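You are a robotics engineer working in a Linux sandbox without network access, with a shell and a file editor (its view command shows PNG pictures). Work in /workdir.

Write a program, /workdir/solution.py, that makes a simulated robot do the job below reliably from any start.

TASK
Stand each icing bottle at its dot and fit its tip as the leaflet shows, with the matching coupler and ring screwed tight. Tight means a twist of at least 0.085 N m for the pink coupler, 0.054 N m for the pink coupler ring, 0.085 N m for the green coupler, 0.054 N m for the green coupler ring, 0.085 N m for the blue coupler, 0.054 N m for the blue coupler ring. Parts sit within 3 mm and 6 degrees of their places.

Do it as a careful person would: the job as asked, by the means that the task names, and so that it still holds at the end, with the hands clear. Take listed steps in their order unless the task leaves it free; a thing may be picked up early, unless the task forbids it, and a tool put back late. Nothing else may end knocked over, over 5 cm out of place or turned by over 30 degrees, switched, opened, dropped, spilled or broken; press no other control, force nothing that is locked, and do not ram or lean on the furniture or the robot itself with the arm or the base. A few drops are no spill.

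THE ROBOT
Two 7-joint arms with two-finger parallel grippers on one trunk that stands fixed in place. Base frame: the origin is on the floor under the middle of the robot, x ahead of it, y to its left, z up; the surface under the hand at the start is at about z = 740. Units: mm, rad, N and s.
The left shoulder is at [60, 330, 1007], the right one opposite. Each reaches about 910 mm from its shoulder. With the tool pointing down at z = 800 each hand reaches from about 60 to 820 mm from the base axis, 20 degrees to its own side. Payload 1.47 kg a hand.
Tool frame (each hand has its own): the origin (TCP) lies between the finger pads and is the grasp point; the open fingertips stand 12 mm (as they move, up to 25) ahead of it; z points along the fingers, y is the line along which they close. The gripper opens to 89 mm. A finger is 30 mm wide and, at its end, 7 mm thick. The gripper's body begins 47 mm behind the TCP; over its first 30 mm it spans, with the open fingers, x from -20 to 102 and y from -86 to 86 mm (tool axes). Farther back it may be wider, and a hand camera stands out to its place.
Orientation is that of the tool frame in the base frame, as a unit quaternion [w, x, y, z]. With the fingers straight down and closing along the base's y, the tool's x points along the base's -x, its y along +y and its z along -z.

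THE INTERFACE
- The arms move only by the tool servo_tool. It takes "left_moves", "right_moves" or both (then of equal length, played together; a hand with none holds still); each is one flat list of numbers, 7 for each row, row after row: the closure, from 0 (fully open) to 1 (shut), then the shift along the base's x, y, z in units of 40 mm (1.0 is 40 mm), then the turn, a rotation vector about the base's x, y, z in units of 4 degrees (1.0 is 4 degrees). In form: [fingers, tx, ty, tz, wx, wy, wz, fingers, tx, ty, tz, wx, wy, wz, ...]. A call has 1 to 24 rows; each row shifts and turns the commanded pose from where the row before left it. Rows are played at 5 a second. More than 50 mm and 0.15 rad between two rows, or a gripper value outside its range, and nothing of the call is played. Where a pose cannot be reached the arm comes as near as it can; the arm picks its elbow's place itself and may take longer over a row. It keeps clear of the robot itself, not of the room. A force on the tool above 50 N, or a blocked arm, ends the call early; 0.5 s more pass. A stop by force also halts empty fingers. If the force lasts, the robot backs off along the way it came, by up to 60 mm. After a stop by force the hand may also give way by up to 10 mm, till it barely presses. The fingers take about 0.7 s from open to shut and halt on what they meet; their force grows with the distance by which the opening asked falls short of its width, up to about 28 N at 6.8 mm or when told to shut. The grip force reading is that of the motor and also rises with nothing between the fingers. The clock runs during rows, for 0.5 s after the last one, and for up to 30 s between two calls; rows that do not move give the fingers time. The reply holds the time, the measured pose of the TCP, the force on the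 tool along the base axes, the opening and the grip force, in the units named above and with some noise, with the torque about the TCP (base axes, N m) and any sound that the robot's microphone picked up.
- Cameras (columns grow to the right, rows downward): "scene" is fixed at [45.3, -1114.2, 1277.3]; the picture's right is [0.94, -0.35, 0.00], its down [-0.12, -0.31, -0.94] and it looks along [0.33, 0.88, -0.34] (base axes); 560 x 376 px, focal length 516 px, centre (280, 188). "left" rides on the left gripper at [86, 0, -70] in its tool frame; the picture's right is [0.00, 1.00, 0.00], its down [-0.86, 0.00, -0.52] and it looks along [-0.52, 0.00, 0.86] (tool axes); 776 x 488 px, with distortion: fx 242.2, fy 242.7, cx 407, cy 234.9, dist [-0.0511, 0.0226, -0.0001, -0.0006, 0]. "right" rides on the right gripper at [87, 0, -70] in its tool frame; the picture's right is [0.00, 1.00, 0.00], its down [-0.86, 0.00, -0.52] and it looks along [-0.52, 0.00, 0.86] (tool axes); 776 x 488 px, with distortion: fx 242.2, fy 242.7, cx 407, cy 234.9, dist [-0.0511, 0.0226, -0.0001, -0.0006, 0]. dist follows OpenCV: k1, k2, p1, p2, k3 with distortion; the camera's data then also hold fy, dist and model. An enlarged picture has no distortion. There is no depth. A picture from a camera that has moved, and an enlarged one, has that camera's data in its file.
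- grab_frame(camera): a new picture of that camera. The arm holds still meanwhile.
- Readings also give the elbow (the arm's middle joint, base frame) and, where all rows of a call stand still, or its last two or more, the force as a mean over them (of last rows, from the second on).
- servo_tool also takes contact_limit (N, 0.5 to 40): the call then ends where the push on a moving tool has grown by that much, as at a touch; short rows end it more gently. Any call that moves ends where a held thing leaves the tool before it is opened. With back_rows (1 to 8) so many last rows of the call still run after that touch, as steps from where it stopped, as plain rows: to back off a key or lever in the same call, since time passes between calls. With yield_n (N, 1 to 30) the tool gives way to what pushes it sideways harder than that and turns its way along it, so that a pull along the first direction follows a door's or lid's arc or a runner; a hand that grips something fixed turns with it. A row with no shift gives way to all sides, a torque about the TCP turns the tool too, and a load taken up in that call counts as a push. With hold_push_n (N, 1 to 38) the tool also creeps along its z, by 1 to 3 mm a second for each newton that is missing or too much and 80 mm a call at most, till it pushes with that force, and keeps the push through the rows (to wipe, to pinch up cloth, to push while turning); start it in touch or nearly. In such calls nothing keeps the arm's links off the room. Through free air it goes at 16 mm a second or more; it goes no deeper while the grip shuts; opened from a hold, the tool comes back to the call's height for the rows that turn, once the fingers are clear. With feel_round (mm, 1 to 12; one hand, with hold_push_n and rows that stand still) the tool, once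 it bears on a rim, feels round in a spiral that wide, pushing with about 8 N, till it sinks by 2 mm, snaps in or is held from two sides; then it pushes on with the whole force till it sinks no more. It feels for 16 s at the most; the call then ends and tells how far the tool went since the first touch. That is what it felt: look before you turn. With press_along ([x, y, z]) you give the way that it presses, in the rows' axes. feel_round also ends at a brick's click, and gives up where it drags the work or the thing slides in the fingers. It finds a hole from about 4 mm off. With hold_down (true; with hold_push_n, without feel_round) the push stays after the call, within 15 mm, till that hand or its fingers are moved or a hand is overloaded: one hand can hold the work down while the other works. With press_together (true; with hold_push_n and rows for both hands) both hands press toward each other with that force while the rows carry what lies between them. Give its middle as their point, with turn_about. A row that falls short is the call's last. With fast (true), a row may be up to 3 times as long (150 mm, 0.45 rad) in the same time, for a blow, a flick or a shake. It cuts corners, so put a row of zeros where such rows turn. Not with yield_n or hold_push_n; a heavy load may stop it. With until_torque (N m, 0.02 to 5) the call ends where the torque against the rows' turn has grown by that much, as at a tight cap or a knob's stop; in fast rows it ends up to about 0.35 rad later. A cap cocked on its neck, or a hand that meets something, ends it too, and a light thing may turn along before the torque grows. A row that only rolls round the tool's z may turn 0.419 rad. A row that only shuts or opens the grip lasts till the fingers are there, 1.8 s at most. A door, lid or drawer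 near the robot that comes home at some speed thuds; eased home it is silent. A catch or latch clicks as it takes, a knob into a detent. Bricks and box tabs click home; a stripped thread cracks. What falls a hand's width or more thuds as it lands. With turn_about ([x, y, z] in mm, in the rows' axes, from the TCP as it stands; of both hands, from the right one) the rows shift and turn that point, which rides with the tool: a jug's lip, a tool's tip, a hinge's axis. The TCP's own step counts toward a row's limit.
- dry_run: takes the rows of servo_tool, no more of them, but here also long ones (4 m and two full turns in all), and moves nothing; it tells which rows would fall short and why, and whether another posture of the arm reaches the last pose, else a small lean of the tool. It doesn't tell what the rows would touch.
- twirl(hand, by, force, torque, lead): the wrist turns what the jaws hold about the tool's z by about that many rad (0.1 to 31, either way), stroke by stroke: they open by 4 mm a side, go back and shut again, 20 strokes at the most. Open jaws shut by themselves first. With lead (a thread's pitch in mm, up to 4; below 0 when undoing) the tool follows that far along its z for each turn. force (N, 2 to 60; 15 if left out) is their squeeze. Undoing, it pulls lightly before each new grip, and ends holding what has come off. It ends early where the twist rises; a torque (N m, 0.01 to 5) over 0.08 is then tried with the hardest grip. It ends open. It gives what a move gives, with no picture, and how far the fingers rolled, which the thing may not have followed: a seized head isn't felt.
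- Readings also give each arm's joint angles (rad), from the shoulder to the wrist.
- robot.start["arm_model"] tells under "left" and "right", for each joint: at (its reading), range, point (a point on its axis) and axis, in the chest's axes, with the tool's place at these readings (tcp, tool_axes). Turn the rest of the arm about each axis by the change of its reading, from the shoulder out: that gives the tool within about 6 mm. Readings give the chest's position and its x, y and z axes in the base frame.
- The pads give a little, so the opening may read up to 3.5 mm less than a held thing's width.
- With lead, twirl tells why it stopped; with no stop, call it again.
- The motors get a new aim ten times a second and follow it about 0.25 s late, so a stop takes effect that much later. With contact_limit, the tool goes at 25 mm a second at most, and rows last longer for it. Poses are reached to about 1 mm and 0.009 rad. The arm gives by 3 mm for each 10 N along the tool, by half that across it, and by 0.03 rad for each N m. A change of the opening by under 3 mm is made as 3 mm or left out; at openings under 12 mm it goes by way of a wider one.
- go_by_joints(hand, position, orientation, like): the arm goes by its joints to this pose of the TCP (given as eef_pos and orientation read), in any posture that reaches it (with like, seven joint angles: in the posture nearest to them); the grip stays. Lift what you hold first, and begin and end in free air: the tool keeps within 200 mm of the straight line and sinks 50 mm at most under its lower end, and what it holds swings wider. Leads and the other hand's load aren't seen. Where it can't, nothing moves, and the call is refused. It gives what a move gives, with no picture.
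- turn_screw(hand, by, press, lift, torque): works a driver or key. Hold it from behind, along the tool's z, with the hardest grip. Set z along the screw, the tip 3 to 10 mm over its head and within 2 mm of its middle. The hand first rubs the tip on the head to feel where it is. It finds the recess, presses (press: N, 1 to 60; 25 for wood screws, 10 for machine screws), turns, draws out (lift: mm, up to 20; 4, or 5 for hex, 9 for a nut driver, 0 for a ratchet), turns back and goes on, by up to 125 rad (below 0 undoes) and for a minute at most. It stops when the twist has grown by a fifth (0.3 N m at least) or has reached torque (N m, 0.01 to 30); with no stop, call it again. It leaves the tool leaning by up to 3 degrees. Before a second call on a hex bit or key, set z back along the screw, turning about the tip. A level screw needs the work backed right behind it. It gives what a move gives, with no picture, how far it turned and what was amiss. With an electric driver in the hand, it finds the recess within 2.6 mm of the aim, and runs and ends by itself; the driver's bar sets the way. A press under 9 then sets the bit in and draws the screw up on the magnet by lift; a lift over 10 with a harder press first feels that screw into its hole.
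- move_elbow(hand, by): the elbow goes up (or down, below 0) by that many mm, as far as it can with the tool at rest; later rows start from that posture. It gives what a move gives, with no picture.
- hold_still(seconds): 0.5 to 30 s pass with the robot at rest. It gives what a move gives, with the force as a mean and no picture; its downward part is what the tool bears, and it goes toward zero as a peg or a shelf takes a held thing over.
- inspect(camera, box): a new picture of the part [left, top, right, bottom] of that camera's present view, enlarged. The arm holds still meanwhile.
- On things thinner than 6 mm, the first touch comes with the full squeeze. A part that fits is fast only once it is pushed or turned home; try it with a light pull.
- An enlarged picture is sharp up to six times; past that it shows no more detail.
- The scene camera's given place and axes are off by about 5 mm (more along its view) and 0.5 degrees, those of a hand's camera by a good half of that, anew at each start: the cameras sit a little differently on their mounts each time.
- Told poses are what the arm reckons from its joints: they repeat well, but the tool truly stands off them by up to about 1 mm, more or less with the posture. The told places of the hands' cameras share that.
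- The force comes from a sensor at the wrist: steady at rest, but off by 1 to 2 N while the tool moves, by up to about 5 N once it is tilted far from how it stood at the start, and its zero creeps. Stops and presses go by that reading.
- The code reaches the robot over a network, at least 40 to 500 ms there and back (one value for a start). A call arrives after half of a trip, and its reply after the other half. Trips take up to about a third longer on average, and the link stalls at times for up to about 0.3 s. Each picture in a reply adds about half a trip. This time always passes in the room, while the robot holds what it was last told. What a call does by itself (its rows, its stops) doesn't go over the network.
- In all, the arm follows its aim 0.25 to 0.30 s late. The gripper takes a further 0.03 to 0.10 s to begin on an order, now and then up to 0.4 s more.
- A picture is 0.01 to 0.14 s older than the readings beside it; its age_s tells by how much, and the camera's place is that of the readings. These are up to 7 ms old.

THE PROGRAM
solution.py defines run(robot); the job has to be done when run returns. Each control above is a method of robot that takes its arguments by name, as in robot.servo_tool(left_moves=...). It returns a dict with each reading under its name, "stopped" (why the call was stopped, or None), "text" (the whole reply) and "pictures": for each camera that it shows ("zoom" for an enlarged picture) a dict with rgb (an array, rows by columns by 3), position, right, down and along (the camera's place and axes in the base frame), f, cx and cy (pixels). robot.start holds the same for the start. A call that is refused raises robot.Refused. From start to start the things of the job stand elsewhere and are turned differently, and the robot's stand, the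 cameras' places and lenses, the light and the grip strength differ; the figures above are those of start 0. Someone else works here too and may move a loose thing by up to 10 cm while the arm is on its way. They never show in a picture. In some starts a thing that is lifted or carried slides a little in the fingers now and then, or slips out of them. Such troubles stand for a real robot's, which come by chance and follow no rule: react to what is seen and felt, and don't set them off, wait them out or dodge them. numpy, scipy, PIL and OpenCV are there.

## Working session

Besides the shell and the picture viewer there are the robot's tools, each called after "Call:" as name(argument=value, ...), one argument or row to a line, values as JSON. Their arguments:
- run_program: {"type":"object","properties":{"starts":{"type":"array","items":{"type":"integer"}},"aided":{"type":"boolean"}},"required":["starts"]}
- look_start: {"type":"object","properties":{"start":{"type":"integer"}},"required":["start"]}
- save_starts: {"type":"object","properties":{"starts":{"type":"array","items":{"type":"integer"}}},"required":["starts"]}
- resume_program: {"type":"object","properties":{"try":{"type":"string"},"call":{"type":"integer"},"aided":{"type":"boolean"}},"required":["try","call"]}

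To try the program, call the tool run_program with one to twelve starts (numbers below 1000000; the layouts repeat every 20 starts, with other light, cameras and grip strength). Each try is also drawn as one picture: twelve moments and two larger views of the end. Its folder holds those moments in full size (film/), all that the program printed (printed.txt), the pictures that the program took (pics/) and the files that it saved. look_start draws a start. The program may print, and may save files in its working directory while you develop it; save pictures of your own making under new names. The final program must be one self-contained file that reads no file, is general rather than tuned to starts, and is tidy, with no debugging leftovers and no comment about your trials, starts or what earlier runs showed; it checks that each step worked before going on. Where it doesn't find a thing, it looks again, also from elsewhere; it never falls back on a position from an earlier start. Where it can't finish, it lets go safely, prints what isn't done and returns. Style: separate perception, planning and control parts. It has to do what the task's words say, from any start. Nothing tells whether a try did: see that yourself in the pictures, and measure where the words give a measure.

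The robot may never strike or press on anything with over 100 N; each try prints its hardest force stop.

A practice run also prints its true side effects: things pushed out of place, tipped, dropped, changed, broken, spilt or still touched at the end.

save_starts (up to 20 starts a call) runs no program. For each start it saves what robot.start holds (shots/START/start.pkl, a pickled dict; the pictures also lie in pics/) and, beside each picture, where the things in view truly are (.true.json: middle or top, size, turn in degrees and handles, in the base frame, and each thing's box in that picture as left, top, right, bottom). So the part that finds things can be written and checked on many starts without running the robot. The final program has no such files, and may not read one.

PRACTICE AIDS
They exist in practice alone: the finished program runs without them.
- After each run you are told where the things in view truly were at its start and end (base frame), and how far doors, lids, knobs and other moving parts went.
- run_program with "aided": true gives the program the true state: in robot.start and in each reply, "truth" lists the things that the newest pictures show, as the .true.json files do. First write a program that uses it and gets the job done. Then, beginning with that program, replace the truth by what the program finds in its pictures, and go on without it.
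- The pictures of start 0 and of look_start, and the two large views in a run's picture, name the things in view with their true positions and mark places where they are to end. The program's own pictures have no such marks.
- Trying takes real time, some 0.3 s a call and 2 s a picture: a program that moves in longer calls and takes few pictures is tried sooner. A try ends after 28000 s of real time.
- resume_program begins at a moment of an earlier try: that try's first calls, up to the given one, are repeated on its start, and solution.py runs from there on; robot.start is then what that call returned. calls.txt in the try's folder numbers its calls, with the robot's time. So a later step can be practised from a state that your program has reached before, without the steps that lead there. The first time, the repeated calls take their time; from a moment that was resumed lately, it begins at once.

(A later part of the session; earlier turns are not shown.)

```bash
cd /workdir; ls; wc -l src/*.py; ls runs | tail -30
```

```text
detail.txt
dev
pics
runs
shots
solution.py
src
src_v1
src_v2
src_v3
start0
tools
view
    28 src/00_head.py
   102 src/10_geometry.py
   288 src/20_models.py
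   226 src/30_views.py
   105 src/32_fit.py
   147 src/34_search.py
   128 src/36_scene.py
   419 src/40_planning.py
   168 src/50_control.py
   428 src/60_job.py
  2039 total
031_start540
031_start541
031_start543
031_start544
031_start545
031_start546
031_start547
031_start548
031_start549
031_start550
032_start551
032_start552
032_start553
032_start554
032_start555
032_start556
032_start557
032_start558
032_start559
032_start560
032_start561
032_start562
033_start562
033_start563
033_start564
033_start565
033_start572
033_start574
033_start576
033_start579
```

```bash
cd /workdir; cat src/60_job.py
```

```text
# ======================================================================================
# The job
# ======================================================================================

class Job:
    ATTEMPTS = 12

    def __init__(self, robot):
        self.arms = {side: Arm(robot, side) for side in ("right", "left")}
        self.arm = self.arms["right"]   # the one at work; the other is parked
        self.scene = Scene()
        self.planner = Planner(self.scene, {side: arm.reach for side, arm in self.arms.items()})

    # ---- getting about ----

    def go(self, way):
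        """Follow a way that begins in free air, with the elbow clear of the wall also for work at its end."""
        arm, room = self.arm, self.planner.elbow_room(self.arm.side)
        work = [way[-1].shifted(-UP * 50), way[-1].shifted(UP * 50)]
        if arm.elbow_sway(way + work) > room:
            arm.follow(way[:1])
            way = way[1:]
            arm.tuck_elbow(way + work, room - 5)
        if arm.elbow_sway(way + work) > room:   # the way across has to be taken in stages
            for stop in arm.steps(way[:-1], 150, 0.7):
                arm.tuck_elbow([stop], room - 5)
                arm.follow([stop])
            way = way[-1:]
            arm.tuck_elbow(way + work, room - 5)
        arm.follow(way)

    def travel(self, goal, part=None):
        arm = self.arm
        opening = max(arm.width, arm.opening)
        self.go(self.planner.route(arm.side, arm.stance, goal, opening, part, arm.hold))

    def use(self, side):
        if side != self.arm.side:
            self.travel(self.planner.parking(self.arm.side))
            self.arm = self.arms[side]
        return self.arm

    def move_to_look(self, side, stance):
        """Bring a wide open hand to the stance; returns whether it got there."""
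        try:
            self.use(side).opening = FULL_OPENING
            self.travel(stance)
        except Trouble:
            return False
        return True

    # ---- looking ----

    def look_round(self, side, rise):
        """Views of one hand's half of the table; they also calibrate its camera."""
        arm = self.arm = self.arms[side]
        lookouts, views = [stance.shifted(UP * rise) for stance in self.planner.lookouts(side)], []
        for stance in lookouts if lookouts[0].heading * arm.stance.heading > 0 else lookouts[::-1]:
            self.go([arm.stance, stance])
            views.append(arm.look())
        level_colours(arm.camera, views)
        if not calibrate(arm.camera, views):
            raise Trouble("the table top is not to be made out")
        return views

    def survey(self, rise):
        """Look over the table with both hands and find everything."""
        scene, right, left = self.scene, self.arms["right"], self.arms["left"]
        if rise:
            self.arm = left
            self.go([left.stance, Stance(self.planner.above("left", left.reach.shoulder + [1, 0, 0], 300), 0.0)])
        views = self.look_round("right", rise)
        self.go([right.stance, self.planner.parking("right")])
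        views += self.look_round("left", rise)
        found = find_stand(views)
        if not found:
            raise Trouble("the stand is not to be seen")
        scene.stand, scene.stand_pose = found
        for part in scene.parts:
            matches = find_part(views, part, scene, scene.stand_pose.origin, 560)
            part.pose, part.lost = matches[0].pose if matches else None, not matches
        scene.map_table(views)

    def examine(self, part):
        """Look closely at a loose part; returns whether it is where it was thought to be."""
        view = self.arm.look(margin_round(part.skin, 20 if part.lost else 12))
        others = self.scene.things(without=part)
        match = match_near(view, part, part.pose, others, 8)
        if part.lost or match.edges < 0.45:
            other = match_any_way_up(view, part, self.scene.surface_at(part.middle), others)
            match = other if other.edges > match.edges + (0 if part.lost else 0.08) else match
        if convincing(part, match):
            part.pose = match.pose
        return convincing(part, match)

    def pose_in_stand(self, part):
        """Look closely at the part's place in the stand: its pose if it is there, otherwise None."""
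        seat = self.scene.seat(part)
        view = self.arm.look(margin_round(seat.outward(part.solid.skin), 12))
        match = match_seated(view, part, seat, self.scene.things(without=part))
        return match.pose if convincing(part, match) else None

    def height_over_seat(self, part):
        pose = self.pose_in_stand(part)
        if pose is None:
            raise Trouble("it is not to be seen in its place")
        part.pose = pose
        return pose.origin[2] - self.scene.seat(part).origin[2]

    def check_stand(self):
        """Look at the stand and its stacks; what all views contradict is put right in the scene."""
        scene, views, looks = self.scene, [], 0
        doubtful, poses = scene.stack_tops(), {}
        for side, stance in self.planner.stand_views(self.arm.side):
            if not self.move_to_look(side, stance):
                continue
            views.append(self.arm.look())
            if not scene.follow_stand(views):
                continue
            looks += 1
            poses = {part: self.pose_in_stand(part) for part in doubtful}
            doubtful = [part for part in doubtful if (poses[part] is not None) != part.mounted]
            if not doubtful:
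                return
        if looks < 2:
            raise Trouble("the stand is not to be seen")
        for part in doubtful:
            part.mounted, part.lost, part.done = not part.mounted, part.mounted, False
            part.pose = poses[part] or part.pose

    def identify(self, part):
        """Look from close above at what may be the lost part, until it is clear how it stands or lies."""
        for _ in range(3):
            before = part.pose
            side, stance = self.planner.overlook(part, self.arm.side)
            self.move_to_look(side, stance)
            if not self.examine(part):
                return False
            if abs(before.axes[:, 2] @ part.pose.axes[:, 2]) > 0.85:
                break
        return True

    def search(self, part):
        """Look for a part from above its last place, and then from everywhere."""
        scene, ruled_out = self.scene, []
        last = scene.stand_pose.origin if part.pose is None else part.middle
        for side, stance, radius in self.planner.search_stances(last, self.arm.side):
            if not self.move_to_look(side, stance):
                continue
            view = self.arm.look()
            scene.review(view)
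            for match in find_part([view], part, scene, last, radius, True, ruled_out)[:2]:
                part.pose = match.pose
                if self.identify(part):
                    part.lost = False
                    return
                ruled_out.append(part.middle)
        raise Trouble("it is not to be seen")

    # ---- taking ----

    def choose(self, part):
        """The best transfer that the arm confirms it can make."""
        stances = {side: arm.stance for side, arm in self.arms.items()}
        for plan in self.planner.transfers(part, stances, self.arm.side):
            grasp, lifted = plan.grasp.stance, plan.grasp.stance.shifted(UP * 100)
            over = plan.setting.shifted(UP * (plan.berth.lead_in + Planner.HOVER if plan.berth else 100))
            if self.use(plan.grasp.side).can_follow([lifted, grasp, lifted, over, plan.setting]):
                return plan
        raise Trouble("neither hand can take it")

    def approach(self, part):
        """Hover over the part until a close look bears out the plan for taking it."""
        plan = self.choose(part)
        for _ in range(4):
            self.arm.opening = max(plan.grasp.opening, part.kind.width + 10)
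            self.travel(plan.grasp.stance.shifted(UP * (part.solid.height - part.grip + 41)))
            self.scene.review(self.arm.look())
            if not self.examine(part):
                part.lost = True
                raise Trouble("it is not where it was")
            former, plan = plan, self.choose(part)
            if plan.grasp.resembles(former.grasp):
                return plan
        raise Trouble("it does not keep its place")

    def straddle(self, part, stance, opening):
        """From above the part, bring the open fingers down on both sides of it."""
        arm = self.arm
        arm.opening = opening
        clear = part.skin[:, 2].max() - bottoms(stance.pose, hand_boxes(opening)).min() + 8
        arm.follow([stance.at_height(arm.stance.height), stance.shifted(UP * clear)])
        if arm.lower(clear - 3, 6, 5):
            raise Trouble("the fingers met something on the way down")
        arm.settle(stance)

    def take(self, part, grasp):
        arm = self.arm
        self.straddle(part, grasp.stance, grasp.opening)
        arm.set_opening(0)
        if not (arm.holds(part) if grasp.true else arm.loaded):
            raise Trouble("the fingers did not close on it")
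        hold = arm.pose.inverse() @ part.pose
        if grasp.true:
            view = arm.look(margin_round(part.skin, 8))
            match = match_gripped(view, part, part.pose, self.scene.things(without=part))
            if not convincing(part, match):
                raise Trouble("it does not look right between the fingers")
            hold, planned = view.hand.inverse() @ match.pose, hold
            if abs(hold.origin[0] - planned.origin[0]) > 6:
                raise Trouble("the grip is off its middle")
            part.pose = match.pose
        arm.hold, arm.taken_at = hold, arm.stance

    def drag(self, part, plan):
        """Press on the part with shut fingers and draw it along the table."""
        arm, start = self.arm, plan.grasp.stance
        arm.set_opening(0)
        arm.follow([start.at_height(arm.stance.height), start.shifted(UP * 10)])
        if arm.lower(16, 4, 2):
            arm.wipe(plan.setting.at_height(arm.stance.height), 8)
        arm.follow([arm.stance.shifted(UP * 40)])
        part.pose, part.lost = part.pose.shifted(plan.setting.point - start.point), True

    # ---- setting down ----

    def sight(self, part, berth):
        """Measure the held part and its place in one picture; returns the berth as seen."""
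        arm, scene = self.arm, self.scene
        base = scene.below(part)[-1] if scene.below(part) else None
        part.pose = arm.pose @ arm.hold
        target = margin_round(berth.point[None] + UP * berth.lead_in, 25 if base else 70)
        view = arm.look(np.concatenate([margin_round(part.skin, 8), target, target - UP * 20]))
        match = match_held(view, part, part.pose, scene.things(without=part))
        if not convincing(part, match):
            raise Trouble("it does not look right between the fingers")
        part.pose, arm.hold = match.pose, view.hand.inverse() @ match.pose
        if base:
            match = match_near(view, base, base.pose, scene.things(without=base), 4)
            if not convincing(base, match):
                raise Trouble(f"the {base.name} is not in its place")
            scene.centre_stack(part.colour, match.pose.origin)
        else:
            match = scene.match_stand([view], Pose(berth.point))
            if match.edges < 0.35:
                raise Trouble("the stand is not in its place")
            scene.move_stand(match.pose)
        return scene.berth(part)

    def ease_in(self, part, berth):
        """Lower the held part from just above its lead-in; returns whether it has arrived on the berth."""
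        arm, touch, weight = self.arm, part.kind.touch, self.arm.weight

        def height():
            return (arm.pose @ arm.hold).origin[2] - berth.point[2]

        if berth.lead_in > 15:
            arm.lower(berth.lead_in - 2, touch, 4)
        for force in (touch, 2 * touch):   # the firmer push takes it past an edge
            arm.lower(height() + 4, force, 1.5)
            if height() < 2.2:
                return True
        arm.follow([arm.stance.shifted(UP * 6)])
        caught = arm.weight > weight + 1.1   # on its thread, so that the bottle comes along
        if caught:
            arm.lower(12, touch, 1.5)
        return caught

    def mount(self, part, berth, setting):
        """Carry the held part to its place, ease it in and let go."""
        arm = self.arm
        over = UP * (berth.lead_in + Planner.HOVER)
        self.travel(setting.shifted(over), part)
        for _ in range(3):
            seen = self.sight(part, berth)
            heading = setting.heading
            if seen.yaw is not None:
                heading += wrapped(square_heading(arm.hold, seen.yaw) - heading, math.pi / 2)
            setting = setting_stance(arm.hold, seen.point, heading)
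            arm.follow([setting.shifted(over)])
            arm.settle(setting.shifted(UP * (berth.lead_in + 4)), arm.hold.origin)
            arrived = self.ease_in(part, seen)
            part.pose = arm.pose @ arm.hold
            if not arm.holds(part):
                raise Trouble("it left the fingers")
            if arrived:
                self.let_go(part)
                part.pose, part.mounted = Pose.upright(seen.point, part.pose.yaw), True
                return
            arm.follow([arm.stance.at_height(setting.height + over[2])])
        raise Trouble("it will not go in")

    def set_down(self, part, stance):
        """Carry the held part to above the stance, lower it until it is borne, and let go."""
        height = Planner.HOVER + part.solid.height / 2   # it may have slid down between the fingers
        self.travel(stance.shifted(UP * height), part)
        self.arm.lower(height + 3, part.kind.touch, 2)
        self.let_go(part)
        part.lost = True

    def let_go(self, part):
        arm = self.arm
        if arm.hold is not None:
            part.pose, arm.hold = arm.pose @ arm.hold, None
        arm.set_opening(max(arm.width, part.kind.width) + 12)

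    def withdraw(self, part):
        """Rise until the fingertips are well above the part."""
        arm = self.arm
        lowest = bottoms(arm.stance.pose, hand_boxes(arm.width)).min()
        arm.follow([arm.stance.shifted(UP * max(part.skin[:, 2].max() + 15 - lowest, 0))])

    # ---- screwing ----

    def hover_over(self, part):
        """Bring an upright hand above a part in the stand; returns how far above its seat the part is."""
        if flat_distance(self.arm.stance.point, part.middle) < 50:
            self.withdraw(part)
        side, stance = self.planner.twirling(part, self.arm.side, self.arm.stance)
        self.use(side).opening = part.kind.width + 16
        self.travel(stance.shifted(UP * 60))
        return self.height_over_seat(part)

    def screw(self, part, angle):
        """Turn a part that sits on its thread; returns whether the wrist met the twist that is asked."""
        side, stance = self.planner.twirling(part, self.arm.side, self.arm.stance)
        if side == self.arm.side and np.linalg.norm(stance.point - self.arm.stance.point) < 8 and self.arm.upright:
            self.arm.settle(stance)
        else:
            self.hover_over(part)
            stance = grip_stance(part, self.arm.stance.heading, 0.0, 2)
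            self.straddle(part, stance, part.kind.width + 16)
        tight = self.arm.twirl(angle, part.kind.pitch, part.kind.twist * (1 if angle > 0 else 2))
        if self.arm.width < part.kind.width + 4:
            self.let_go(part)
        self.withdraw(part)
        return tight

    def secure(self, part):
        """Tighten a mounted part if it has a thread, and see that it is down on its seat."""
        kind = part.kind
        tight = self.screw(part, 19) if kind.pitch else True
        if flat_distance(self.arm.stance.point, part.middle) < 50:
            self.withdraw(part)
            height = self.height_over_seat(part)
        else:
            height = self.hover_over(part)
        if height < 3.5 and tight:
            part.pose, part.done = Pose.upright(self.scene.seat(part).origin, part.pose.yaw), True
            return
        if tight or height > kind.entry - kind.seat - 2:
            if kind.pitch:
                self.screw(part, -15)
                self.height_over_seat(part)
            part.mounted = False
            raise Trouble("it stands too high")
        raise Trouble("it is not tight yet")

    # ---- the steps ----

    def advance(self, part):
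        """Bring the part home, or at least one stage nearer to it."""
        if part.lost:
            self.search(part)
        if not part.mounted:
            plan = self.approach(part)
            if not plan.grasp.opening:
                self.drag(part, plan)
                return
            self.take(part, plan.grasp)
            if not plan.berth:
                self.set_down(part, plan.setting)
                self.withdraw(part)
                return
            self.mount(part, plan.berth, plan.setting)
        self.secure(part)

    def empty_hand(self, part):
        """Put back what is still in the hand, open the fingers and rise clear."""
        arm = self.arm
        if arm.hold is not None:
            part.lost = True
            if arm.regrip():
                self.set_down(part, arm.taken_at)
        if arm.hold is not None or arm.opening < part.kind.width:
            self.let_go(part)
        if part.pose is not None and flat_distance(arm.stance.point, part.middle) < 100:
            self.withdraw(part)

    def attempt(self, label, step, *arguments):
        """Run a step and report its trouble, also with a picture that cannot be used; returns whether it worked."""
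        try:
            step(*arguments)
        except (Trouble, ValueError, cv2.error) as trouble:
            print(f"{label}: {trouble}")
            return False
        return True

    def recover(self, part):
        if not any(self.attempt(part.name, self.empty_hand, part) for _ in range(3)):
            self.attempt(part.name, self.arm.lower, self.arm.stance.height - TABLE, part.kind.touch, 4)
            self.let_go(part)
            self.attempt(part.name, self.withdraw, part)
        self.attempt("stand", self.check_stand)

    def next_part(self):
        return next((part for part in self.scene.parts if not part.done and part.attempts < self.ATTEMPTS
                     and all(other.done for other in self.scene.below(part))), None)

    def run(self):
        if not any(self.attempt("survey", self.survey, rise) for rise in (0, 20, 40)):
            return
        while self.next_part():
            while part := self.next_part():
                part.attempts += 1
                if not self.attempt(part.name, self.advance, part):
                    self.recover(part)
            self.attempt("stand", self.check_stand)
        self.attempt("hand", self.travel, self.arm.stance.at_height(TABLE + 290))


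def run(robot):
    job = Job(robot)
    job.run()
    undone = [part.name for part in job.scene.parts if not part.done]
    print("Not done: " + ", ".join(undone) if undone else "All three bottles are fitted.")
```

```bash
cd /workdir; cat src/40_planning.py
```

```text
# ======================================================================================
# Planning: which hand takes a part, how it holds it, and along which way
# ======================================================================================

class Reach:
    """Where one arm can hold its hand."""
    UPPER, FORE, HAND, WRIST = 299.0, 354.0, 247.0, 76.0
    LENGTH, ROLL = 649.0, 2.6

    def __init__(self, shoulder):
        self.shoulder = shoulder

    def wrist(self, stance):
        along = stance.pose.axes[:, 2]
        behind = stance.point - self.HAND * along
        aside = np.cross(along, np.cross(behind - self.shoulder, along))
        return behind - self.WRIST * aside / np.linalg.norm(aside)

    def spare(self, stance):
        """How much farther the arm could stretch; nothing where it is cramped or its wrist would flip over."""
        span = self.wrist(stance) - self.shoulder
        length = np.linalg.norm(span)
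        if span[0] < 70 or not 140 < length < self.LENGTH:
            return 0.0
        dip = math.acos((length ** 2 + self.FORE ** 2 - self.UPPER ** 2) / (2 * length * self.FORE))
        forearm = rotation([0, 0, bearing(span)]) @ rotation([0, dip - math.asin(span[2] / length), 0])
        ahead, aside, up = stance.pose.axes[:, 2] @ forearm
        return self.LENGTH - length if ahead < math.cos(0.4) and abs(math.atan2(aside, -up)) < 1.4 else 0.0

    def outward(self, point):
        return bearing(point - self.shoulder)

    def headings(self, point, first=None, count=24):
        """Those of `count` evenly spread headings to which the wrist can roll at this point."""
        outward = self.outward(point)
        rolls = wrapped((0 if first is None else first - outward) + np.arange(count) * 2 * math.pi / count)
        return outward + rolls[np.abs(rolls) < self.ROLL]


class Linkage:
    """The joints of one arm. The robot moves them as little as it can, which tells where the elbow will go."""

    def __init__(self, model, chest):
        self.zero, self.axes = np.array(model["at"]), np.array(model["axis"])
        self.points = np.array(model["point"]) + chest
        self.tool = Pose(np.array(model["tcp"]) + chest, np.transpose(model["tool_axes"]))

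    def _posture(self, angles):
        """The tool's pose, its Jacobian (m and rad), and how far the elbow stands out to its own side."""
        link, points, axes = Pose(), [], []
        for point, axis, angle in zip(self.points, self.axes, angles - self.zero):
            points.append(link.outward(point))
            axes.append(link.axes @ axis)
            turn = rotation(axis * angle)
            link = link @ Pose(point - turn @ point, turn)
        tool = link @ self.tool
        jacobian = np.hstack([np.cross(axes, tool.origin - points) / 1000, axes]).T
        return tool, jacobian, points[3][1] * np.sign(points[0][1])

    def _moved(self, angles, goal):
        for _ in range(2):
            tool, jacobian, _ = self._posture(angles)
            error = np.concatenate([(goal.origin - tool.origin) / 1000, rotation_vector(goal.axes @ tool.axes.T)])
            angles = angles + jacobian.T @ np.linalg.solve(jacobian @ jacobian.T + 1e-4 * np.eye(6), error)
        return angles

    def sway(self, angles, stances):
        """How far the elbow stands out at most while the hand goes through the stances."""
        postures = itertools.accumulate((stance.pose for stance in stances), self._moved, initial=angles)
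        return max(self._posture(posture)[2] for posture in postures)

    def tucked(self, angles):
        """Joint angles for the same pose of the tool with the elbow a little farther in."""
        tool, jacobian, _ = self._posture(angles)
        idle = 0.15 * np.linalg.svd(jacobian)[2][-1]
        return self._moved(min(angles + idle, angles - idle, key=lambda posture: self._posture(posture)[2]), tool)


@dataclass(frozen=True)
class Grasp:
    """One way for one hand to take a part."""
    side: str
    stance: Stance
    opening: float
    cost: float
    true: bool   # across the part's middle and square to its axis

    def resembles(self, other):
        mine, theirs = self.stance, other.stance
        return (self.side == other.side and np.linalg.norm(mine.point - theirs.point) < 15
                and abs(mine.heading - theirs.heading) < 0.6 and abs(mine.tilt - theirs.tilt) < 0.4)


@dataclass(frozen=True)
class Transfer:
    """A grasp, and the stance in which the part is let go: on its berth or, without one, on the table."""
    grasp: Grasp
    setting: Stance
    cost: float
    berth: Berth = None


def cheapest(options, count=None):
    """The workable ones among the grasps or transfers, best first."""
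    return sorted((option for option in options if option.cost < math.inf), key=lambda option: option.cost)[:count]


def box_gaps(points, pose, boxes):
    """How far each box, given in the frame of the pose, is from the table and from the nearest point."""
    local = pose.inward(points)
    local = local[np.all((local > boxes[:, 0].min(0) - 40) & (local < boxes[:, 1].max(0) + 40), axis=1), None]
    outside = np.maximum(np.maximum(boxes[:, 0] - local, local - boxes[:, 1]), 0)
    nearest = np.sqrt(np.min(np.sum(outside ** 2, axis=2), axis=0, initial=40 ** 2))
    return np.minimum(nearest, bottoms(pose, boxes) - TABLE)


def bottoms(pose, boxes):
    return pose.origin[2] + np.minimum(boxes[:, 0] * pose.axes[2], boxes[:, 1] * pose.axes[2]).sum(1)


def out_of_sight(stance, points):
    """The share of the points that lie near or past the edge of the hand's picture, or behind its fingers."""
    x, y, z = (stance.pose.inward(points) - EYE).T
    return 1 - np.mean((-0.1 * z < -x) & (-x < 0.85 * z) & (np.abs(y) < np.hypot(x, z)))


def fingertip_stance(spot, heading, tilt, width, ground):
    """The stance in which the fingertips close on the spot, with their lower corner clear of the ground."""
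    pinch = [-np.clip(12 * tilt, -9, 9), 0, fingertip_reach(width) - 6]
    stance = Stance(spot - Stance(np.zeros(3), heading, tilt).pose.outward(pinch), heading, tilt)
    return stance.shifted(UP * max(0, ground + 2 - bottoms(stance.pose, hand_boxes(width)[:8]).min()))


def grip_stance(part, heading, tilt, rise=0.0):
    spot = part.pose.outward(UP * (part.grip + rise))
    return fingertip_stance(spot, heading, tilt, part.kind.width, part.skin[:, 2].min())


def slant(hold):
    """The tilt of the hand at which the part that it holds stands upright."""
    return math.atan2(hold.axes[0, 2], -hold.axes[2, 2])


def setting_stance(hold, point, heading):
    """The stance that stands a held part upright with its foot on the point."""
    return Stance(point - Stance(np.zeros(3), heading, slant(hold)).pose.outward(hold.origin), heading, slant(hold))


def leaning_stances(part, grasp, lean):
    """The stances that put a part back at this lean, on the table or just above it, after a swing of the hand."""
    hold = grasp.pose.inverse() @ part.pose
    for tilt in {wrapped(slant(hold) + lean), wrapped(slant(hold) - lean)}:
        hand = Stance(np.zeros(3), grasp.heading, tilt).pose
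        skin = (hand @ hold).outward(part.solid.skin)
        drop = max(0, skin[:, 2].min() + 2 - bottoms(hand, hand_boxes(part.kind.width + 12)[:8]).min())
        if drop < 9:
            offset = [*skin.mean(0)[:2], skin[:, 2].min() - drop]
            yield Stance(np.array([*part.middle[:2], TABLE]) - offset, grasp.heading, tilt)


def square_heading(hold, yaw):
    """A heading at which the sides of the held part lie along the yaw."""
    return yaw - (setting_stance(hold, np.zeros(3), 0.0).pose @ hold).yaw


class Planner:
    TILTS = np.radians([0, 15, 30, 45, 60, -15, -30, -45])
    MARGINS = np.array([1.5, 4, 6, 6] * 2 + [8] * 6)  # for each of the hand's boxes
    HOVER = 22.0

    def __init__(self, scene, reaches):
        self.scene, self.reaches = scene, reaches

    def obstacles(self, without=None):
        return np.concatenate([pose.outward(body.skin) for body, pose in self.scene.things(without)]
                              + [self.scene.fixtures])

    def effort(self, side, stance, opening, points, rise=115):
        """How awkward a stance is, from which the hand also has to rise; infinite if it will not do."""
        if not -0.85 < stance.tilt < 1.4:
            return math.inf
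        reach = self.reaches[side]
        spare = min(reach.spare(stance), reach.spare(stance.shifted(UP * rise)))
        if spare < 8 or (stance.tilt and reach.wrist(stance)[1] > max(self.scene.wall - 150, stance.point[1])):
            return math.inf
        gaps = box_gaps(points, stance.pose, hand_boxes(opening))
        if np.any(gaps < self.MARGINS):
            return math.inf
        roll = abs(stance.heading - reach.outward(stance.point))
        return np.sum(self.MARGINS / gaps) * 2 + 60 / spare + 5 * abs(stance.tilt) + 0.3 * roll

    # ---- taking ----

    def grasp(self, side, stance, width, points, true):
        """The grasp in this stance, with as much play between the fingers as there is room for."""
        for play, penalty in ((18, 0), (10, 3)):
            effort = self.effort(side, stance, width + play, points)
            if effort < math.inf:
                break
        return Grasp(side, stance, width + play, effort + penalty, true)

    def true_grasps(self, part, points):
        for side, reach in self.reaches.items():
            if part.lies:
                headings = reach.headings(part.middle, bearing(part.pose.axes[:, 2]), 2)
            else:
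                headings = reach.headings(part.middle, *((part.pose.yaw, 4) if part.solid.square else ()))
            for heading, tilt in itertools.product(headings, self.TILTS[:5] if part.stands else self.TILTS):
                stance = grip_stance(part, heading, tilt)
                if box_gaps(part.skin, stance.pose, hand_boxes(part.kind.width)[8:]).min() > 4:
                    yield self.grasp(side, stance, part.kind.width, points, True)

    def rough_grasps(self, part, points):
        """Grasps for a part in a tight spot: any way round, and with the fingers perhaps off its middle."""
        skin = part.skin
        for side, reach in self.reaches.items():
            for heading in reach.headings(part.middle, bearing(part.pose.axes[:, 2]), 36):
                frame = Pose.upright(part.middle, heading)
                along, across, _ = frame.inward(skin).T
                width, leeway = np.ptp(across), max(np.ptp(along) / 2 - 15, 12.5)
                if width > 66:
                    continue
                for share, tilt in itertools.product((0, -0.7, 0.7, -1, 1), (0, -0.15, 0.15, -0.4, 0.4)):
                    spot = frame.outward([share * leeway, across.min() + width / 2, -4])
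                    stance = fingertip_stance(spot, heading, tilt, width, skin[:, 2].min())
                    grasp = self.grasp(side, stance, width, points, False)
                    yield replace(grasp, cost=grasp.cost + 4 * abs(share) + width / 10)

    # ---- moving on ----

    def homings(self, part, grasps, points):
        """The transfers that take a part to its berth; of grasps that hold it alike, only the best counts."""
        berth, tried = self.scene.berth(part), set()
        for grasp in grasps:
            hold = grasp.stance.pose.inverse() @ part.pose
            manner = grasp.side, round(math.degrees(slant(hold)) / 5)
            if manner in tried:
                continue
            tried.add(manner)
            square = () if berth.yaw is None else (square_heading(hold, berth.yaw), 4)
            rise, options = max(berth.lead_in + self.HOVER, TABLE + 125 - berth.point[2]), []
            for heading in self.reaches[grasp.side].headings(berth.point, *square):
                setting = setting_stance(hold, berth.point, heading)
                effort = self.effort(grasp.side, setting, part.kind.width + 12, points, rise)
                turn = 0.4 * abs(heading - grasp.stance.heading)
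                options.append(Transfer(grasp, setting, grasp.cost + effort + turn, berth))
            yield from cheapest(options, 1)

    def rightings(self, part, grasps, points):
        """The transfers that stand a fallen part up where it lies; one that is upside down goes onto its side."""
        if self.scene.room_at(part.middle[None], points)[0] < part.solid.radius + 15:
            return
        leans = np.radians([0, part.kind.rights / 2, part.kind.rights] if part.lies else [90, 100, 110])
        for grasp, (penalty, lean) in itertools.product(grasps, enumerate(leans)):
            for setting in leaning_stances(part, grasp.stance, lean):
                effort = self.effort(grasp.side, setting, part.kind.width + 12, points)
                yield Transfer(grasp, setting, grasp.cost + effort + 5 * penalty)

    def advances(self, part, grasps, points):
        direct = part.stands or not part.kind.rights
        return cheapest((self.homings if direct else self.rightings)(part, grasps, points), 8)

    def open_spots(self, place, points):
        """Roomy spots, spread over the table and away from the place; those that both hands reach come first."""
        spots = self.scene.bare[::3]
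        distances = [np.linalg.norm((spots - reach.shoulder)[:, :2], axis=1) for reach in self.reaches.values()]
        room, chosen = self.scene.room_at(spots, points), [place]
        costs = np.abs(np.min(distances, axis=0) - 470) + np.max(distances, axis=0) / 4 + 4 * np.maximum(90 - room, 0)
        for _ in range(10):
            costs = costs + 1e4 * (np.linalg.norm((spots - chosen[-1])[:, :2], axis=1) < 80)
            chosen.append(spots[np.argmin(costs)])
        return chosen[1:]

    def shifts(self, part, grasps, points):
        """The transfers that move a part, as it stands or lies, to an open spot."""
        foot = np.array([*part.middle[:2], part.skin[:, 2].min()])
        spots = self.open_spots(foot, points)
        for side, reach in self.reaches.items():
            for grasp in cheapest((grasp for grasp in grasps if grasp.side == side), 2):
                for penalty, spot in enumerate(spots):
                    for heading in reach.headings(spot, count=12):
                        turn = heading - grasp.stance.heading
                        point = spot + rotation([0, 0, turn]) @ (grasp.stance.point - foot)
                        setting = Stance(point, heading, grasp.stance.tilt)
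                        effort = self.effort(side, setting, grasp.opening, points)
                        yield Transfer(grasp, setting, grasp.cost + effort + 0.4 * abs(turn) + 0.3 * penalty)

    def drags(self, part, points):
        """The transfers in which the shut fingers press on a fallen part and draw it into the open."""
        top = np.array([*part.middle[:2], part.skin[:, 2].max() + fingertip_reach(0)])
        for side, reach in self.reaches.items():
            for heading in reach.headings(top):
                start, way = Stance(top, heading), rotation([0, 0, heading])[:, 0] * 55
                room = [self.scene.room_at(part.skin + way * share, points).min() for share in (0, 0.5, 1)]
                if room[0] < room[1] and room[2] > 12:
                    effort = sum(self.effort(side, stance, 0, points) for stance in (start, start.shifted(way)))
                    yield Transfer(Grasp(side, start, 0, 0, False), start.shifted(way), effort + 300 / room[2])

    def helps(self, part, shift, points):
        """Whether the part can be advanced from where the shift leaves it."""
        moved = copy.copy(part)
        moved.pose = shift.setting.pose @ shift.grasp.stance.pose.inverse() @ part.pose
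        return bool(self.advances(moved, cheapest(self.true_grasps(moved, points), 40), points))

    def transfers(self, part, stances, busy):
        """The ways to move the part on, best first.

        A part goes home at once if it stands, or if it is too top-heavy to be stood up on the
        table. Otherwise it is righted. Where neither can be done, it is first shifted to a better spot.
        """
        def detour(grasp):
            return (grasp.side != busy) + 0.4 * abs(grasp.stance.heading - stances[grasp.side].heading)

        def ranked(grasps):
            return cheapest(replace(grasp, cost=grasp.cost + detour(grasp)) for grasp in grasps)

        points = self.obstacles(without=part)
        grasps = ranked(self.true_grasps(part, points))
        yield from self.advances(part, grasps, points)
        shifts = cheapest(self.shifts(part, grasps, points), 150)
        yield from itertools.islice((shift for shift in shifts if self.helps(part, shift, points)), 8)
        yield from cheapest(self.shifts(part, grasps or ranked(self.rough_grasps(part, points)), points), 8)
        yield from () if part.stands else cheapest(self.drags(part, points), 8)

    # ---- getting about ----

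    def route(self, side, start, goal, opening, part=None, hold=None):
        """Stances that take the hand, and what it holds, up, across and down to the goal."""
        reach, points, boxes = self.reaches[side], self.obstacles(without=part), hand_boxes(opening)
        if part:
            skin = hold.outward(part.solid.skin)
            boxes = np.concatenate([boxes, [[skin.min(0), skin.max(0)]]])
        loose = [other.skin[:, 2].max() for other in self.scene.placed(without=part) if not other.mounted]
        floor = max(loose + [TABLE + 35]) + 20
        detours = itertools.product(range(0, 260, 20), (0, 80, 160, -80))
        for rise, pull in sorted(detours, key=lambda detour: detour[0] + abs(detour[1])):
            first, last = (end.shifted(UP * max(0, floor + rise - bottoms(end.pose, boxes).min()))
                           for end in (start, goal))
            middle = Stance((first.point + last.point) / 2 - [pull, 0, 0], (first.heading + last.heading) / 2,
                            0.0 if pull else (first.tilt + last.tilt) / 2)
            way = first.steps_to(middle, 20, 0.15) + middle.steps_to(last, 20, 0.15)
            if all(reach.spare(stance) > 0 and box_gaps(points, stance.pose, boxes).min() > 15 for stance in way):
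                return [first, middle, last, goal] if pull else [first, last, goal]
        raise Trouble("there is no clear way for the hand")

    def elbow_room(self, side):
        """How far the elbow may stand out; until the room has been seen, no farther than the shoulder."""
        shoulder = abs(self.reaches[side].shoulder[1])
        if self.scene.wall is None:
            return shoulder + 15
        return np.clip(self.scene.wall - 135, shoulder + 10, shoulder + 150) if side == "left" else shoulder + 150

    def parking(self, side):
        """A stance out of the other hand's way and well above everything."""
        reach = self.reaches[side]
        aside = min(570.0, self.scene.wall - 140) if side == "left" else -570.0
        ahead = math.sqrt(max(330 ** 2 - (aside - reach.shoulder[1]) ** 2, 0))
        return Stance(np.array([reach.shoulder[0] + ahead, aside, TABLE + 270]), 0.0)

    def nearer_first(self, place, busy):
        return sorted(self.reaches,
                      key=lambda side: flat_distance(place, self.reaches[side].shoulder) - 120 * (side == busy))

    def above(self, side, place, height):
        """The point at that height over the table, as near to the place as the arm comfortably reaches."""
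        shoulder = self.reaches[side].shoulder
        share = np.clip(flat_distance(place, shoulder), 330, 600) / flat_distance(place, shoulder)
        return np.array([*(shoulder + (place - shoulder) * share)[:2], TABLE + height])

    def stand_views(self, busy):
        """Sides and stances from which to see the three stacks, with the camera on the side of the dots."""
        pose = self.scene.stand_pose
        side = self.nearer_first(pose.origin, busy)[0]
        point = self.above(side, pose.origin, 225)
        for turn in (0, 0.8, -0.8):
            heading = min(self.reaches[side].headings(point),
                          key=lambda heading: abs(wrapped(heading - pose.yaw + math.pi / 2 - turn)))
            yield side, Stance(point, heading)

    def lookouts(self, side):
        """Stances from which one hand sees its half of the table from all sides."""
        sign = 1 if side == "left" else -1
        for roll, x, y, z in ((135, 460, 230, 260), (81, 480, 130, 190), (27, 450, 250, 160),
                              (-27, 480, 200, 250), (-81, 460, 300, 200), (-135, 430, 220, 160)):
            point = np.array([x, sign * y, TABLE + z], float)
            yield Stance(point, self.reaches[side].outward(point) - sign * math.radians(roll))

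    def search_stances(self, place, busy):
        """Sides, stances and radii from which to look for something that was last seen at the place."""
        sides = self.nearer_first(place, busy)
        for roll, height, radius in ((0, 220, 220), (1.6, 250, 300), (-1.6, 250, 400)):
            point = self.above(sides[0], place, height)
            yield sides[0], Stance(point, self.reaches[sides[0]].outward(point) + roll), radius
        for side in sides:
            for stance in self.lookouts(side):
                yield side, stance, 1000

    def overlook(self, part, busy):
        """The side and the upright stance for a close look at a loose part, along its axis if it lies."""
        points, axis, options = self.obstacles(), bearing(part.pose.axes[:, 2]), []
        places = part.middle, part.middle + 80 * unit([300, 0, TABLE] - part.middle)
        for (side, reach), place, height in itertools.product(self.reaches.items(), places, (100, 140, 190, 240)):
            point = self.above(side, place, height)
            for heading in reach.headings(point, axis, 12):
                stance = Stance(point, heading)
                cost = self.effort(side, stance, FULL_OPENING, points, 0) + 3 * (side != busy)
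                cost += np.linalg.norm(point - part.middle) / 10 + 15 * part.lies * abs(math.sin(heading - axis))
                options.append((cost + 100 * out_of_sight(stance, part.skin), side, stance))
        return min(options, key=lambda option: option[0])[1:]

    def twirling(self, part, side, present):
        """The side and the upright stance for screwing the part down; the hand at work if it reaches well."""
        stances = {side: grip_stance(part, present.heading, 0.0, 2)}
        for other, reach in self.reaches.items():
            stances.setdefault(other, grip_stance(part, reach.outward(part.middle), 0.0, 2))
        best = max(stances, key=lambda s: min(self.reaches[s].spare(stances[s].shifted(UP * 60)), 12) + (s == side))
        return best, stances[best]
```

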